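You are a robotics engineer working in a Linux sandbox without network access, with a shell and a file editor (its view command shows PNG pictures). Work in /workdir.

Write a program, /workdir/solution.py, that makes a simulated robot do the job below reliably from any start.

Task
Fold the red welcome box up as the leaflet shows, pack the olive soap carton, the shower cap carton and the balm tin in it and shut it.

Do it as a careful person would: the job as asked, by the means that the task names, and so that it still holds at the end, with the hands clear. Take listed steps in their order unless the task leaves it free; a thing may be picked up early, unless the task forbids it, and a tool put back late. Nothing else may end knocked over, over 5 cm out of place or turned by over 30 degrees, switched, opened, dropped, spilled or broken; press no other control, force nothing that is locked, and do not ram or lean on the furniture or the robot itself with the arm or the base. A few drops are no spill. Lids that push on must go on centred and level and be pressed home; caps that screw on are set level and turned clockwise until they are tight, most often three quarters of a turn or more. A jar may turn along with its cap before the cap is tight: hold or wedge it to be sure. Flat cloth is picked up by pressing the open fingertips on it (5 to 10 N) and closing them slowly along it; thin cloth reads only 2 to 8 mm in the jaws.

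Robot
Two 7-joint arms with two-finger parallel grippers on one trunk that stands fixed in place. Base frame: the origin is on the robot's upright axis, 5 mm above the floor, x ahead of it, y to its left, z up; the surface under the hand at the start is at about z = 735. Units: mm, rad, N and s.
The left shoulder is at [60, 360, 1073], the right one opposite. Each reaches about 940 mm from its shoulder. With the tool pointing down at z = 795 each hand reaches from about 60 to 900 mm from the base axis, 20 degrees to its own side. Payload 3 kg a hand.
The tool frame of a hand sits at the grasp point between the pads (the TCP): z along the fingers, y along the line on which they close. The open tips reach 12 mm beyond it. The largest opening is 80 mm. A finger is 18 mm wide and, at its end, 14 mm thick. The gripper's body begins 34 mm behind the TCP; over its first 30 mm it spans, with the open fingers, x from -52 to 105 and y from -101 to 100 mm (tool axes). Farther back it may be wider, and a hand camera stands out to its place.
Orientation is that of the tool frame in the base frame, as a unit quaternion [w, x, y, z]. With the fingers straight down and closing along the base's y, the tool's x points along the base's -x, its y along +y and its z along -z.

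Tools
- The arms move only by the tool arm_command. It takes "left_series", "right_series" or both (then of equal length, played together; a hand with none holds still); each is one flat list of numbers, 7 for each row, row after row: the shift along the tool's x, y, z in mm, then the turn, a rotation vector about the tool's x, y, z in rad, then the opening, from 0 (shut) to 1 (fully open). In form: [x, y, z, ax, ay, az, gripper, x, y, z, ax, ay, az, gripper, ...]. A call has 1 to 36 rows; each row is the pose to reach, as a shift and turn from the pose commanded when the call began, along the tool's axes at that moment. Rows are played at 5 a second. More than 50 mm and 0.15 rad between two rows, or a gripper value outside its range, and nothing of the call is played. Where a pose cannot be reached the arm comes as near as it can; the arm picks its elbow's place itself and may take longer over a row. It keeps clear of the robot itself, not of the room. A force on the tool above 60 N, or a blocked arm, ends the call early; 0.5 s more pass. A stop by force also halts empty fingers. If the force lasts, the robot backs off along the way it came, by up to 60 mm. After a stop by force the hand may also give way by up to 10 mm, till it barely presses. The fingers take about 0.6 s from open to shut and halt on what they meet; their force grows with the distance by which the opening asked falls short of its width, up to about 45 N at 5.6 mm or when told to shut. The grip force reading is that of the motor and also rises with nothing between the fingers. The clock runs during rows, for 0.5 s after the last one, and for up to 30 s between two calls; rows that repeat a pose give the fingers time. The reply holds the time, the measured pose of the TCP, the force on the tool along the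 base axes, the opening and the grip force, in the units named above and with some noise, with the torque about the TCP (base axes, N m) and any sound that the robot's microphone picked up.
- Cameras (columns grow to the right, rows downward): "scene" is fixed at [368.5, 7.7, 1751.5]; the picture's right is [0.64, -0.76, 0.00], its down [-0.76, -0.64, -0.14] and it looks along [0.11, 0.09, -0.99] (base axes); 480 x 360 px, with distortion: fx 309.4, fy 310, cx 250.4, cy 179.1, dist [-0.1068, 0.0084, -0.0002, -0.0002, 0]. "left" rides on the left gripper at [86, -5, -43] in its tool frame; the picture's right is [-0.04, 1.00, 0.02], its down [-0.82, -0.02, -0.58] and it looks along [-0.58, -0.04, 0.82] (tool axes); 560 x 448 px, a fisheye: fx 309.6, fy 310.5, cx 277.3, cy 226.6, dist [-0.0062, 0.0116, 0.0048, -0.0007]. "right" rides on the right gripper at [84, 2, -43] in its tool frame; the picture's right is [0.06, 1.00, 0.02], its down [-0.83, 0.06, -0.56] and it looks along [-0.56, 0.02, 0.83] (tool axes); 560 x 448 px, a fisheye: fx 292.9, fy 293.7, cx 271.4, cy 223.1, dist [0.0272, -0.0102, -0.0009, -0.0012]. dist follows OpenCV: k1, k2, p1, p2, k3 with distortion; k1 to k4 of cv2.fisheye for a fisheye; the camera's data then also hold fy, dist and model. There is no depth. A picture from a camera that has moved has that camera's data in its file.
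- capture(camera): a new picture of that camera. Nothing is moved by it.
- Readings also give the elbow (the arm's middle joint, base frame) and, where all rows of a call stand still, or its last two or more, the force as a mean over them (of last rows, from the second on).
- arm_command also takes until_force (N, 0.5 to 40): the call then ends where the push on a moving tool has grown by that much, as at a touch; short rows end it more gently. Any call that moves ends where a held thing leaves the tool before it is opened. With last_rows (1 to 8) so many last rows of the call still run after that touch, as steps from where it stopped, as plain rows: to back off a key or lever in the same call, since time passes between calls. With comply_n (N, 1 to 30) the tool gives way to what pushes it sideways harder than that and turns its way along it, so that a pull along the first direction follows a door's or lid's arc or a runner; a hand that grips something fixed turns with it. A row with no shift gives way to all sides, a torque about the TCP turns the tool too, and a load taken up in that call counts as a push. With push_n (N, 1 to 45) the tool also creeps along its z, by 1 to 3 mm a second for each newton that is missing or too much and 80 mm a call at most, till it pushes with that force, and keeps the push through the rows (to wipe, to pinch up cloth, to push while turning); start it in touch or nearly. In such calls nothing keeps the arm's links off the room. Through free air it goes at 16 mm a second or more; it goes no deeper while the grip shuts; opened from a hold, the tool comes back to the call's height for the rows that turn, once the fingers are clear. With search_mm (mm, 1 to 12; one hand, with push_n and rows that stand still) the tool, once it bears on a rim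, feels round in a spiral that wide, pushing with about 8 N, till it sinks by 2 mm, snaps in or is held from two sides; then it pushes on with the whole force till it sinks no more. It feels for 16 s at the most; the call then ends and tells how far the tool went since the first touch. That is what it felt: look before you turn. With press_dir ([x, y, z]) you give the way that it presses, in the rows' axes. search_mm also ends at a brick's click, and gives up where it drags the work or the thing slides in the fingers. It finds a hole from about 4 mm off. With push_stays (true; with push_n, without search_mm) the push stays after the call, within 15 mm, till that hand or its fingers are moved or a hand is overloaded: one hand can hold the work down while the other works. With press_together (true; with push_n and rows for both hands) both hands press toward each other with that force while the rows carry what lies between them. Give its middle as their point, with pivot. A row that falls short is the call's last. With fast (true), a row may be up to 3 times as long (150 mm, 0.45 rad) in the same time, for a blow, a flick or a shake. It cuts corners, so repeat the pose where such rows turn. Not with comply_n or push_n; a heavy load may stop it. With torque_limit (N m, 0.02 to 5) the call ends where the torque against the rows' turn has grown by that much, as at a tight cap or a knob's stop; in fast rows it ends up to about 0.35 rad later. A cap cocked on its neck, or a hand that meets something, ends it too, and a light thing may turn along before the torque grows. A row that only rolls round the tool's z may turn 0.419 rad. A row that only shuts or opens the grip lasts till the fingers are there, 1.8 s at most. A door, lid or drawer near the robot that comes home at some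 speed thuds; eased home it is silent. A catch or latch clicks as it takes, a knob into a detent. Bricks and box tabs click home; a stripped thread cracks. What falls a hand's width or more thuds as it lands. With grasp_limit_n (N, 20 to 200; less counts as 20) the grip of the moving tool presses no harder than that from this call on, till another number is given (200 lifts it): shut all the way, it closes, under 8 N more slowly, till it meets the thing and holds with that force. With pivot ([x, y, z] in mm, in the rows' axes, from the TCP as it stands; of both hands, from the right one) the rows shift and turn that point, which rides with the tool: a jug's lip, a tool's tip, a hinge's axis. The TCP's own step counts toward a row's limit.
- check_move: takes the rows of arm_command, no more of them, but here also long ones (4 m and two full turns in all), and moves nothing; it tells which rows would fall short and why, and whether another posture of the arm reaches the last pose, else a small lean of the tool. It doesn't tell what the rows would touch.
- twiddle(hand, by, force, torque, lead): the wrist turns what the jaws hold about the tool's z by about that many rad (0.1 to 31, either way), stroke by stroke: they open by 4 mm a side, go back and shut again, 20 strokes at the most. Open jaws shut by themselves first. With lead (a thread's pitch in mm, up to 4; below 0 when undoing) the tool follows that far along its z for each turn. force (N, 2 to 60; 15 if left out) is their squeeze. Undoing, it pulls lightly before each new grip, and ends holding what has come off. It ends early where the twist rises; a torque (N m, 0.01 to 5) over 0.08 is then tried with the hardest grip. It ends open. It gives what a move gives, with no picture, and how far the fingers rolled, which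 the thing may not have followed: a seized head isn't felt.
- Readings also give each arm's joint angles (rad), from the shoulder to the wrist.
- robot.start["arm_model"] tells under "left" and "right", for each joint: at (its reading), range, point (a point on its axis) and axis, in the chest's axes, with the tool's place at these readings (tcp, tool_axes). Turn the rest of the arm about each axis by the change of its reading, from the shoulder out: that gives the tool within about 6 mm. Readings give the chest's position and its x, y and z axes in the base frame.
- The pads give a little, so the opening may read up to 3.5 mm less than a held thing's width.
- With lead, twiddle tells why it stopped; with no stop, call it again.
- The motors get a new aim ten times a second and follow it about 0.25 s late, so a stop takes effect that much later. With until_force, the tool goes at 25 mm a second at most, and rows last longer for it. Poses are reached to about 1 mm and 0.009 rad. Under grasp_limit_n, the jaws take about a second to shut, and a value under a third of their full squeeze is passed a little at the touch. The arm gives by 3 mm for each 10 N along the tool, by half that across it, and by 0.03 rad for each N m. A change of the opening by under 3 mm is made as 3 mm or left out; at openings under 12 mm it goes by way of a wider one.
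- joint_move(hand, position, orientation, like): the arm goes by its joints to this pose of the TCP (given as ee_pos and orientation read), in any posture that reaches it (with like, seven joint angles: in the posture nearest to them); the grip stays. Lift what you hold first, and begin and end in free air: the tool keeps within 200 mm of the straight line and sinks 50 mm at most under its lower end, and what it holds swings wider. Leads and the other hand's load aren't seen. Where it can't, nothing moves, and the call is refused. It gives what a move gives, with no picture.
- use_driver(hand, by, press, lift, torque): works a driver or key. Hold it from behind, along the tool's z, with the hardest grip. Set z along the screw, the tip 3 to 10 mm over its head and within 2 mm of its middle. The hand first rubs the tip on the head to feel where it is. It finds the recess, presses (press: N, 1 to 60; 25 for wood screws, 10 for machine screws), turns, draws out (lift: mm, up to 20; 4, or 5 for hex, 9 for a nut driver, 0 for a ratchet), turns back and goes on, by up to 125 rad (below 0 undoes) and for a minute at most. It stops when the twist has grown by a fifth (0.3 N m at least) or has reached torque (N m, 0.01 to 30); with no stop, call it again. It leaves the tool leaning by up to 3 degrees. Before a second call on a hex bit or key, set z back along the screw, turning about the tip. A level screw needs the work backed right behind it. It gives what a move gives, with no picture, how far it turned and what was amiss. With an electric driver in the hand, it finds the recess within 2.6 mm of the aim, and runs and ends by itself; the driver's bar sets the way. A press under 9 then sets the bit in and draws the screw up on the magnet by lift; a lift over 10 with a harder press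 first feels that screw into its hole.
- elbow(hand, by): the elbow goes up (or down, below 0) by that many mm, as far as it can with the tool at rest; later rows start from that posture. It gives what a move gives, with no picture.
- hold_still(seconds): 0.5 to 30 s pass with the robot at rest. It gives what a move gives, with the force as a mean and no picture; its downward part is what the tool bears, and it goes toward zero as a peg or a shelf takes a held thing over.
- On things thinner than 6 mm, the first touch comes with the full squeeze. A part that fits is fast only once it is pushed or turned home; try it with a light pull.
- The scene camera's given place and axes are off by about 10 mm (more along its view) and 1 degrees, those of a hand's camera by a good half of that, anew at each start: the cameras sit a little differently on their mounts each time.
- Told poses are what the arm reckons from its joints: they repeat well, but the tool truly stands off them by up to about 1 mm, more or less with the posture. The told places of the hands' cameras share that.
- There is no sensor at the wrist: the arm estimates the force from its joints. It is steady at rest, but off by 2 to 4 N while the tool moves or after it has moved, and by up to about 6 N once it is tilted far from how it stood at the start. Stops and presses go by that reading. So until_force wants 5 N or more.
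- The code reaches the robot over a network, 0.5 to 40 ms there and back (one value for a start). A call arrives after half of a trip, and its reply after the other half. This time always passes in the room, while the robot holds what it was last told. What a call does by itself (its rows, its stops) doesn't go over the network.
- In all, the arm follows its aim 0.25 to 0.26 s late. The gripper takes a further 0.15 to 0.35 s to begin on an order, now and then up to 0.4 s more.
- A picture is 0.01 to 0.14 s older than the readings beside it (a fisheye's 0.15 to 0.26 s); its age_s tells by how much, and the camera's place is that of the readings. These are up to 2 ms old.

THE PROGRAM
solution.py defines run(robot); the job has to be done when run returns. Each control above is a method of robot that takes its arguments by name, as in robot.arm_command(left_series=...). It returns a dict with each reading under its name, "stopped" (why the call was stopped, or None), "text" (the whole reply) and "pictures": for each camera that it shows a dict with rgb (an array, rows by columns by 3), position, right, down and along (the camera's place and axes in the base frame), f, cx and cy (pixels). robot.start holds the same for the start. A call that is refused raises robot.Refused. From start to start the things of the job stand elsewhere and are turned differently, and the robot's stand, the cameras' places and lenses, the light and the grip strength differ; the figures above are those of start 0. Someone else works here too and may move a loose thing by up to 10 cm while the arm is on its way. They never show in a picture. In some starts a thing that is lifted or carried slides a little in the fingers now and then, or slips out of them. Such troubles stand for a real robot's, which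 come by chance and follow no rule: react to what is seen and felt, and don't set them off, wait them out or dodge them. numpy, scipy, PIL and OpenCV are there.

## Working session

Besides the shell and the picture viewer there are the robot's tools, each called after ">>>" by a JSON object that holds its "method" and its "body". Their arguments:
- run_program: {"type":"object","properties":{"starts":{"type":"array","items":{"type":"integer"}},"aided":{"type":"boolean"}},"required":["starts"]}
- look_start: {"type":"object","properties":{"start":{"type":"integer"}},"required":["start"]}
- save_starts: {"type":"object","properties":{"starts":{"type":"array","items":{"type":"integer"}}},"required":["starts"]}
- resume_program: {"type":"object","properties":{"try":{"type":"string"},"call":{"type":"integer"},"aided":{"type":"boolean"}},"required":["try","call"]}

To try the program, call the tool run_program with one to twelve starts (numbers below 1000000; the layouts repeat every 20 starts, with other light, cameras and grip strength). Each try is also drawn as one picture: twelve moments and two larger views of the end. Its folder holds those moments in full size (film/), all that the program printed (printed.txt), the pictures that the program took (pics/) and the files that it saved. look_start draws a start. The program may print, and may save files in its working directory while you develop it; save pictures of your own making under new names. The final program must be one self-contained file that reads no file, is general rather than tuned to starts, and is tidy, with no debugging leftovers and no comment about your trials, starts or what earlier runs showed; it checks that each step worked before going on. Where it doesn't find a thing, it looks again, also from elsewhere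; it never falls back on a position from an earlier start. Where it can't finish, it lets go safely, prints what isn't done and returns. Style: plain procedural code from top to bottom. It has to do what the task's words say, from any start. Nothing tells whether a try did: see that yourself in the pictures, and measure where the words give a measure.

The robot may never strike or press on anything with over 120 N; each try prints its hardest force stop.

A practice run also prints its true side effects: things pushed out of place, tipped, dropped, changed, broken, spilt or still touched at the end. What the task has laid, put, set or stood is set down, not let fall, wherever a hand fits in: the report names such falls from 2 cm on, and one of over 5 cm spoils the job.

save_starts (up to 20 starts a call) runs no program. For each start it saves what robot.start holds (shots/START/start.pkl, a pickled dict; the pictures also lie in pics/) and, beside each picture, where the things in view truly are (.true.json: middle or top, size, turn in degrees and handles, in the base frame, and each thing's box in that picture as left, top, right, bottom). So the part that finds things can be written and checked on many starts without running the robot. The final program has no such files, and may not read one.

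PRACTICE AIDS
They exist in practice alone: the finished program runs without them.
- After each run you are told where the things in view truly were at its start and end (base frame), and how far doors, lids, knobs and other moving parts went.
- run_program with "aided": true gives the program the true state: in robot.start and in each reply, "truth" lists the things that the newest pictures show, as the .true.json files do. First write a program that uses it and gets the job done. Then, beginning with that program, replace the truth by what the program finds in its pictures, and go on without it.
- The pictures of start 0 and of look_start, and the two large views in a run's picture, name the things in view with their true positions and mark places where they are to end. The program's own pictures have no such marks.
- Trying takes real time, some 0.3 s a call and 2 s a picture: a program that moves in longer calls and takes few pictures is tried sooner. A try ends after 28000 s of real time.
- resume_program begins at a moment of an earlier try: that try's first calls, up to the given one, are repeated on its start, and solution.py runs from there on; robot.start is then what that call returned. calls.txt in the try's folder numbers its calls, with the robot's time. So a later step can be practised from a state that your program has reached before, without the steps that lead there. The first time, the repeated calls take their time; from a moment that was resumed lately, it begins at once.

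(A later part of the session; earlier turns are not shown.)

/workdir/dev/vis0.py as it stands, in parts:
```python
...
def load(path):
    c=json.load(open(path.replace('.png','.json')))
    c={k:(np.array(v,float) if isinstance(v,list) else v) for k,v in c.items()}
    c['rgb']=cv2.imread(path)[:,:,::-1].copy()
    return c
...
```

View /workdir/tmp/a.png

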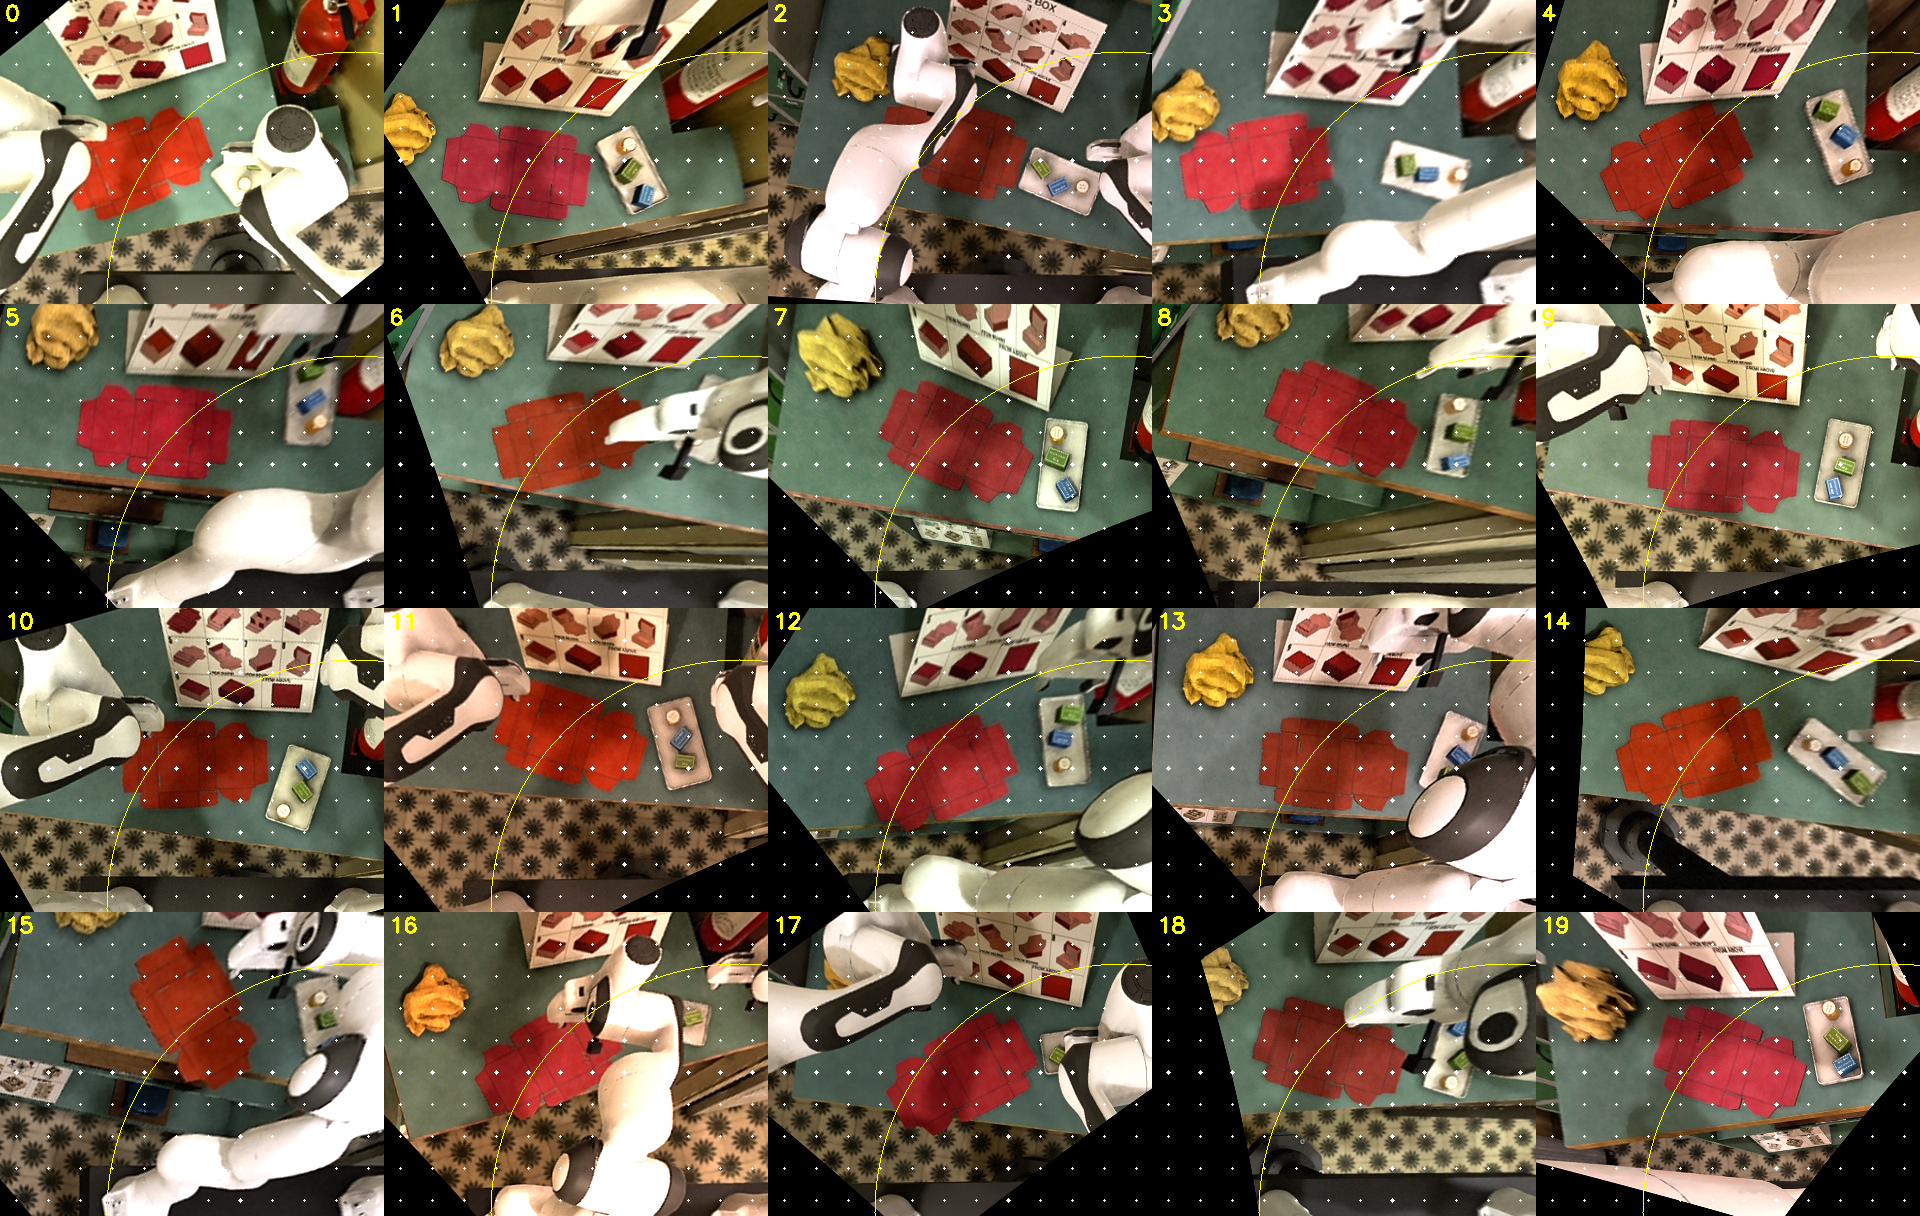

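```bash
cd /workdir; ls; ls dev tmp | head -100; cat dev/lib0.py
```

```text
dev
pics
runs
shots
solution.py
start0
tmp
dev:
e1.py
e2.py
e3.py
e4.py
e5.py
e5b.py
e6.py
e7.py
e8.py
e8b.py
lib0.py
maps.py
vis0.py

tmp:
a.png
b.png
c.png
scenes0.png
scenes1.png
import numpy as np, cv2, pickle, time
from scipy.spatial.transform import Rotation as Rot

def quat_R(q):
    return Rot.from_quat([q[1], q[2], q[3], q[0]]).as_matrix()
def R_quat(R):
    x, y, z, w = Rot.from_matrix(R).as_quat()
    return [float(w), float(x), float(y), float(z)]
def rot(axis, deg):
    a = np.array(axis, float)
    return Rot.from_rotvec(a / np.linalg.norm(a) * np.radians(deg)).as_matrix()
DOWN = np.diag([-1.0, 1.0, -1.0])
S = {}
def init(robot):
    S['robot'] = robot
    S['last'] = robot.start
    for h in ('left', 'right'):
        S[h] = [np.array(robot.start[h + '_ee_pos'], float), quat_R(robot.start[h + '_orientation']), robot.start[h + '_gripper_width'] / 80]
def goto(h, p, R, g=None, step=40, turn=0.13, **kw):
    p0, R0, g0 = S[h]
    g = g0 if g is None else g
    g = min(1, max(0, g))
    p = np.array(p, float)
    rv = Rot.from_matrix(R0.T @ R).as_rotvec()
    n = int(max(1, np.ceil(np.linalg.norm(p - p0) / step), np.ceil(np.linalg.norm(rv) / turn)))
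    path = [(p0 + (p - p0) * k / n, R0 @ Rot.from_rotvec(rv * k / n).as_matrix()) for k in range(1, n + 1)]
    for i in range(0, n, 36):
        pa, Ra, _ = S[h]
        rows = []
        for q, Q in path[i:i + 36]:
            rows += list(Ra.T @ (q - pa)) + list(Rot.from_matrix(Ra.T @ Q).as_rotvec()) + [g]
        r = S['robot'].arm_command(**{h + '_series': [float(x) for x in rows]}, **kw)
        S[h] = [q, Q, g]
        S['last'] = r; notes(r)
        if r['stopped']:
            S[h] = [np.array(r[h + '_ee_pos']), quat_R(r[h + '_orientation']), g]
            break
    return r
def frame(z, x):
    z = np.array(z, float); z /= np.linalg.norm(z)
    x = np.array(x, float); x -= z * (x @ z); x /= np.linalg.norm(x)
    return np.stack([x, np.cross(z, x), z], 1)
def play(paths, **kw):
    """paths: hand -> list of (p, R, g) in the base frame"""
    n = max(len(p) for p in paths.values())
    paths = {h: p + [p[-1]] * (n - len(p)) for h, p in paths.items()}
    for i in range(0, n, 36):
        args = {}
        for h, path in paths.items():
            pa, Ra, _ = S[h]
            rows = []
            for q, Q, g in path[i:i + 36]:
                rows += list(Ra.T @ (q - pa)) + list(Rot.from_matrix(Ra.T @ Q).as_rotvec()) + [min(1, max(0, g))]
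            args[h + '_series'] = [float(x) for x in rows]
            S[h] = [np.array(q), Q, g]
        r = S['robot'].arm_command(**args, **kw)
        S['last'] = r; notes(r)
        if r['stopped']:
            print('STOP', r['stopped'][:75])
            for h in paths:
                S[h] = [np.array(r[h + '_ee_pos']), quat_R(r[h + '_orientation']), S[h][2]]
            break
    return r
SHORT = {'left side':'LS','right side':'RS','left front ear':'LFE','right front ear':'RFE','left back ear':'LBE','right back ear':'RBE','front wall':'FW','wall top':'WT','inner wall':'IW','back wall':'BW','lid':'LID','left lid wing':'LW','right lid wing':'RW','lid flap':'FL'}
TRUTH = {}
def state(tag, cams=('scene',), hands=('left','right')):
    r = S['last']
    for c in cams:
        r = S['robot'].capture(camera=c)
    T = {t['name']: t for t in r.get('truth', [])}
    TRUTH.update(T)
    s = ' '.join(f"{v}={T['red welcome box '+k]['now']:.0f}" for k, v in SHORT.items() if 'red welcome box '+k in T and abs(T['red welcome box '+k]['now'])>0.5)
    b = T.get('red welcome box')
    l = S['last']
    hs = ' '.join(f"{h[0]}:{np.round(toB(l[h+'_ee_pos']),1).tolist()} F{np.round(S['B'].T@l[h+'_contact_force']).astype(int).tolist()} w{l[h+'_gripper_width']}" for h in hands).replace(', ',',')
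    print(f"{tag} t={l['t']} | {s} | {b and ' '.join('%g'%x for x in list(np.round(toB(b['centre'])))+[b['yaw'], b['tilt']])} | {hs}")
def setbox(c, yaw):
    S['o'] = np.array(c, float); S['B'] = rot([0,0,1], yaw)
def W(p): return S['o'] + S['B'] @ np.array(p, float)
def toB(p): return S['B'].T @ (np.array(p, float) - S['o'])
def ori(yaw, tilt=0, toward=0):
    """box frame: tool x points at azimuth yaw; the wrist leans by tilt toward azimuth toward"""
    a = np.radians(toward)
    return S['B'] @ rot([-np.sin(a), np.cos(a), 0], tilt) @ rot([0,0,1], yaw-180) @ DOWN
def at(p, R, g, pt=(0,0,12)):
    return (W(p) - R @ np.array(pt, float), R, g)
def go(h, p, R, g=None, pt=(0,0,12), **kw):
    r = goto(h, W(p) - R @ np.array(pt, float), R, g, **kw)
    if r['stopped']: print('STOP', r['stopped'][:75])
    return r
LONG = {v: 'red welcome box ' + k for k, v in SHORT.items()}
def ang(k):
    for t in S['last'].get('truth', []):
        if t['name'] == LONG[k]: return t['now']
    return float('nan')
def force(h): return S['B'].T @ S['last'][h + '_contact_force']
def hold(h, p, R, g, n):
    p = np.array(p, float)
    go(h, p + [0,0,90], R, g); go(h, p + [0,0,9], R, g)
    go(h, p + [0,0,-10], R, g, until_force=6, step=2)
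    S['last'] = S['robot'].arm_command(**{h+'_series':[0,0,0,0,0,0,g]*8}, push_n=n, push_stays=True, press_dir=[float(x) for x in R.T@[0,0,-1]])
def press(h, n, want=(0,0), rounds=2):
    R, g = S[h][1], S[h][2]
    for k in range(rounds):
        F = force(h)
        d = R.T @ S['B'] @ np.array([F[0]-want[0], F[1]-want[1], 0]) * 0.17
        S['last'] = S['robot'].arm_command(**{h+'_series':[float(d[0]),float(d[1]),float(d[2]),0,0,0,g]*5}, push_n=n, push_stays=True, press_dir=[float(x) for x in R.T@[0,0,-1]])
def pivot(k):
    for t in S['last'].get('truth', []):
        if t['name'] == LONG[k]: return toB(t['pivot'])

def notes(r):
    for l in r['text'].split('\n'):
        if not l.startswith(('t:','left_','right_','chest','stopped in','stops so','left joints','right joints')): print('NOTE', l[:300])
def tip(h, pt=(0,0,12)):
    return toB(S['last'][h+'_ee_pos']+quat_R(S['last'][h+'_orientation'])@np.array(pt))
```

```bash
cd /workdir; cat dev/e8.py; cat dev/vis0.py; cat dev/maps.py; ls runs 2>/dev/null | tail -5; ls tries 2>/dev/null | tail
```

```text
def run(robot):
    init(robot)
    b = [t for t in robot.start['truth'] if t['name']=='red welcome box'][0]
    setbox(b['centre'][:2]+[b['foot_top_z'][0]], b['yaw'])
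    H, M = 'left', 'right'
    go(M, [-160,-100,150], ori(180), 1)
    go(H, [50,50,200], ori(90), 1)
    hold(H, [75,30,6], ori(30, 25, 30), 0.6, 30)
    press(H, 30)
    state('hold', hands=(H,))
    R, g, z0, v = ori(215), 0.0, 0, -40
    pt = max([(x,y*(g*40+13),12) for x in (-8.5,8.5) for y in (-1,1)], key=lambda q:(S['B'].T@R@np.array(q))[0])
    e = pivot('LS')[0]; inter=5
    go(M, [e-58,v,60], R, g, pt)
    go(M, [e-58,v,4], R, g, pt, step=20)
    go(M, [e-55,v,z0], R, g, pt, step=1.2)
    go(M, [e-51.2+inter,v,z0], R, g, pt, step=2)
    def P(a):
        a=np.radians(a); r=51.2-inter
        return at([e-r*np.cos(a), v, z0+(r+1.5)*np.sin(a)], R, g, pt)
    for a0 in range(0,90,10):
        play({M:[P(a) for a in np.linspace(a0,a0+10,5)[1:]]})
        print(a0+10, ang('LS'), force(M).round(1), tip(M,pt).round(1))
    robot.capture(camera='scene')
    go(M, [e,v,70], R, g, pt, step=10)
    print('rel', ang('LS'))
    R = ori(180, 30, 180); pt=(-8.5,0,12)
    go(M, [e-60,v,70], R, g, pt)
    go(M, [e-60,v,20], R, g, pt)
    for an in [90,100,110,120,130,140,150]:
        def Q(an):
            a = np.radians(an); r=40
            return at([e-r*np.cos(a)-1.5*np.sin(a), v, 2+r*np.sin(a)-1.5*np.cos(a)], R, g, pt)
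        play({M:[Q(a) for a in np.arange(30,an+1,10)]}); a1=ang('LS'); F=force(M); robot.capture(camera='scene')
        play({M:[Q(a) for a in np.arange(an,29,-10)]}); a2=ang('LS')
        S['last']=robot.hold_still(seconds=5)
        print(an, a1, F.round(1), a2, ang('LS'))
    S['last']=robot.hold_still(seconds=30); state('wait', hands=())
import numpy as np, cv2, json
def load(path):
    c=json.load(open(path.replace('.png','.json')))
    c={k:(np.array(v,float) if isinstance(v,list) else v) for k,v in c.items()}
    c['rgb']=cv2.imread(path)[:,:,::-1].copy()
    return c
def project(c,P):
    d=np.asarray(P,float)-c['position']
    x=d@c['right'];y=d@c['down'];z=d@c['along']
    k=c['dist']
    if c['model']=='fisheye':
        r=np.hypot(x,y)+1e-9;th=np.arctan2(r,z);t2=th*th
        s=th*(1+t2*(k[0]+t2*(k[1]+t2*(k[2]+t2*k[3]))))/r
        a,b=x*s,y*s
    else:
        x=x/z;y=y/z;r2=x*x+y*y;s=1+r2*(k[0]+r2*(k[1]+r2*k[4]))
        a=x*s+2*k[2]*x*y+k[3]*(r2+2*x*x);b=y*s+k[2]*(r2+2*y*y)+2*k[3]*x*y
    return np.stack([c['f']*a+c['cx'],c['fy']*b+c['cy']],-1)
def rect(c,o,U,V,ur,vr,s):
    u=np.arange(ur[0],ur[1],1/s);v=np.arange(vr[0],vr[1],1/s)
    P=np.array(o)+u[:,None,None]*U+v[None,:,None]*V
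    m=project(c,P).astype(np.float32)
    return cv2.remap(c['rgb'],m[...,0],m[...,1],cv2.INTER_CUBIC)
import sys; sys.path.insert(0,'dev')
from vis0 import *
import pickle
def truth(i):
    T={}
    for c in ['scene','left','right']:
        for t in json.load(open(f'shots/{i}/pics/000_{c}.true.json'))['things']: T[t['name']]=t
    return T
if __name__=='__main__':
  out=[]
  for i in range(20):
    d=pickle.load(open(f'shots/{i}/start.pkl','rb'));T=truth(i)
    z=T['red welcome box']['foot_top_z'][0];s=0.32
    im=rect(d['pictures']['scene'],[0,0,z],np.array([-1.,0,0]),np.array([0,-1.,0]),(-1000,-50),(-750,450),s)[:,:,::-1].copy()
    im=cv2.convertScaleAbs(im,alpha=1.4)
    px=lambda x,y:(int((750-y)*s),int((1000-x)*s))
    for x in range(100,1000,100):
        for y in range(-400,750,100): cv2.circle(im,px(x,y),2 if (x==500 or y==0) else 1,(255,255,255),-1)
    cv2.circle(im,px(60,-360),int(780*s),(0,255,255),1)
    cv2.putText(im,str(i),(5,20),0,0.7,(0,255,255),2)
    out.append(im)
  cv2.imwrite('tmp/a.png',np.vstack([np.hstack(out[r*5:r*5+5]) for r in range(4)]))
015_start17
016_start17
017_start17
018_start17
019_start37
```

View /workdir/tmp/a.png

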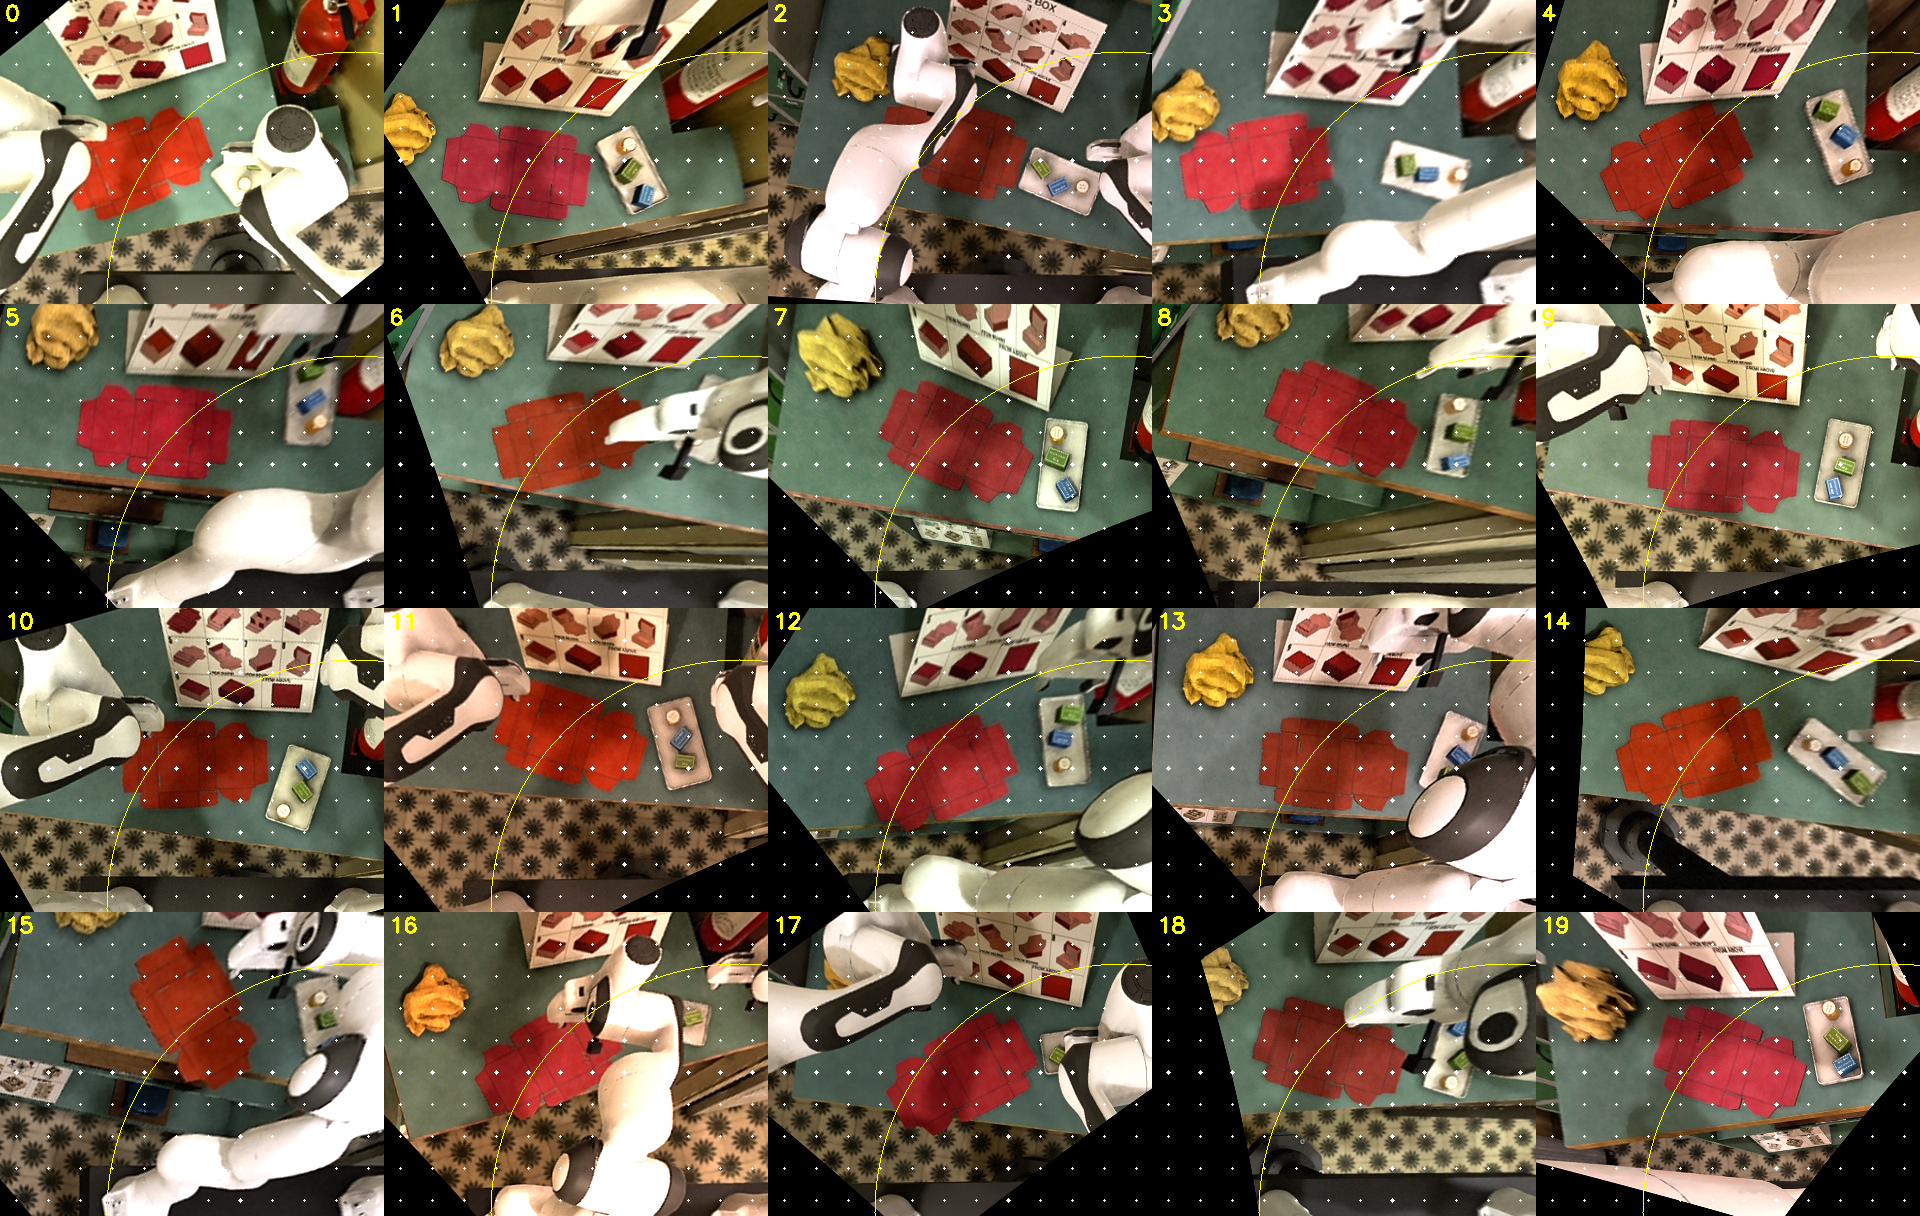

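View /workdir/start0/pics/000_scene.png

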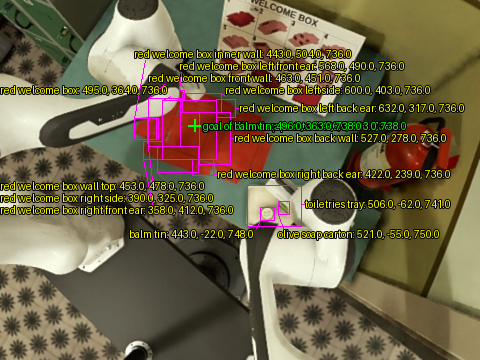

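```bash
cd /workdir; cat shots/17/pics/000_scene.true.json | python3 -c "
import json,sys
d=json.load(sys.stdin)
for t in d['things']: print(json.dumps(t)[:420])
"; ls runs/019_start37; ls start0/pics
```

```text
{"name": "red welcome box", "centre": [519.0, 93.0, 735.0], "size": [173.0, 133.0, 3.0], "yaw": 27.0, "tilt": 0, "foot_top_z": [733.0, 736.0], "box": [186, 158, 253, 234]}
{"name": "olive soap carton", "centre": [540.0, -169.0, 747.0], "size": [63.0, 42.0, 19.0], "yaw": -122.0, "tilt": 0, "foot_top_z": [738.0, 757.0], "box": [304, 232, 329, 255]}
{"name": "red welcome box inside", "top": [519.0, 94.0, 736.0], "size": [146.0, 96.0], "yaw": 27.0}
{"name": "shower cap carton", "centre": [556.0, -250.0, 747.0], "size": [60.0, 40.0, 18.0], "yaw": -154.0, "tilt": 0, "foot_top_z": [738.0, 756.0]}
{"name": "balm tin", "centre": [564.0, -320.0, 747.0], "size": [41.0, 41.0, 19.0], "yaw": 75.0, "tilt": 0, "foot_top_z": [738.0, 757.0]}
{"name": "red welcome box right side", "centre": [619.0, 144.0, 735.0], "moves": "turns", "axis": [0.45, -0.89, 0.0], "pivot": [596.0, 132.0, 735.0], "now": -0.0, "shut_open": [90.0, 0.0], "box": [202, 141, 256, 166]}
{"name": "red welcome box right front ear", "centre": [661.0, 61.0, 735.0], "handles": [[667.0, 39.0, 735.0]], "moves": "turns", "axis": [-0.89, -0.45, 0.0], "pivot": [648.0, 87.0, 735.0], "now": -0.0, "shut_open": [90.0, 0.0], "box": [252, 149, 278, 169]}
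{"name": "red welcome box right back ear", "centre": [578.0, 225.0, 735.0], "handles": [[564.0, 243.0, 735.0]], "moves": "turns", "axis": [0.89, 0.45, 0.0], "pivot": [591.0, 200.0, 735.0], "now": 0.0, "shut_open": [90.0, 0.0], "box": [179, 139, 205, 158]}
{"name": "red welcome box front wall", "centre": [561.0, 11.0, 735.0], "moves": "turns", "axis": [-0.89, -0.45, 0.0], "pivot": [549.0, 33.0, 735.0], "now": -0.0, "shut_open": [90.0, 0.0], "box": [243, 166, 275, 237]}
{"name": "red welcome box wall top", "centre": [574.0, -15.0, 735.0], "moves": "turns", "axis": [-0.89, -0.45, 0.0], "pivot": [572.0, -12.0, 735.0], "now": -0.0, "shut_open": [90.0, 0.0], "box": [265, 170, 276, 236]}
{"name": "box leaflet", "centre": [842.0, -53.0, 866.0], "size": [420.0, 193.0, 265.0], "yaw": -104.0, "tilt": 0, "foot_top_z": [733.0, 999.0], "box": [259, -5, 468, 212]}
{"name": "red welcome box inner wall", "centre": [587.0, -41.0, 735.0], "handles": [[595.0, -56.0, 735.0]], "moves": "turns", "axis": [-0.89, -0.45, 0.0], "pivot": [576.0, -18.0, 735.0], "now": 0.0, "shut_open": [90.0, 0.0], "box": [268, 170, 297, 238]}
{"name": "red welcome box back wall", "centre": [478.0, 175.0, 735.0], "moves": "turns", "axis": [0.89, 0.45, 0.0], "pivot": [489.0, 152.0, 735.0], "now": -0.0, "shut_open": [90.0, 0.0], "box": [165, 156, 200, 225]}
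{"name": "toiletries tray", "centre": [567.0, -232.0, 740.0], "size": [122.0, 240.0, 13.0], "yaw": -173.0, "tilt": 0, "foot_top_z": [733.0, 746.0], "box": [291, 211, 385, 263]}
{"name": "red welcome box right lid wing", "centre": [527.0, 301.0, 735.0], "handles": [[536.0, 319.0, 735.0]], "moves": "turns", "axis": [0.45, -0.89, 0.0], "pivot": [511.0, 290.0, 735.0], "now": 0.0, "shut_open": [90.0, 0.0], "box": [134, 138, 178, 158]}
{"name": "red welcome box left side", "centre": [419.0, 42.0, 735.0], "moves": "turns", "axis": [-0.45, 0.89, 0.0], "pivot": [442.0, 54.0, 735.0], "now": -0.0, "shut_open": [90.0, 0.0], "box": [183, 225, 242, 254]}
calls.txt
film
film.png
pics
printed.txt
solution.py
000_left.json
000_left.png
000_right.json
000_right.png
000_scene.json
000_scene.png
```

```bash
cd /workdir; ls runs; ls runs/002*/pics runs/003*/pics | head -60; nproc; free -g
```

```text
002_start1
003_start1
004_start1
005_start1
006_start1
007_start1
008_start1
009_start1
010_start1
011_start1
012_start1
013_start1
014_start1
015_start17
016_start17
017_start17
018_start17
019_start37
runs/002_start1/pics:
000_left.json
000_left.png
000_right.json
000_right.png
000_scene.json
000_scene.png
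002_left.json
002_left.png

runs/003_start1/pics:
000_left.json
000_left.png
000_right.json
000_right.png
000_scene.json
000_scene.png
002_left.json
002_left.png
004_left.json
004_left.png
007_left.json
007_left.png
009_left.json
009_left.png
011_left.json
011_left.png
013_left.json
013_left.png
016_left.json
016_left.png
018_left.json
018_left.png
020_left.json
020_left.png
023_left.json
023_left.png
025_left.json
025_left.png
2
               total        used        free      shared  buff/cache   available
Mem:               3           0           3           0           0           3
Swap:              0           0           0
```

```bash
cd /workdir; python3 -c "
import cv2,numpy as np
ims=[cv2.imread(f'runs/003_start1/pics/{k}_left.png') for k in ['002','004']]+[cv2.imread('runs/002_start1/pics/002_left.png')]
cv2.imwrite('tmp/b.png',np.hstack(ims))
"
```

```text
(no output)
```

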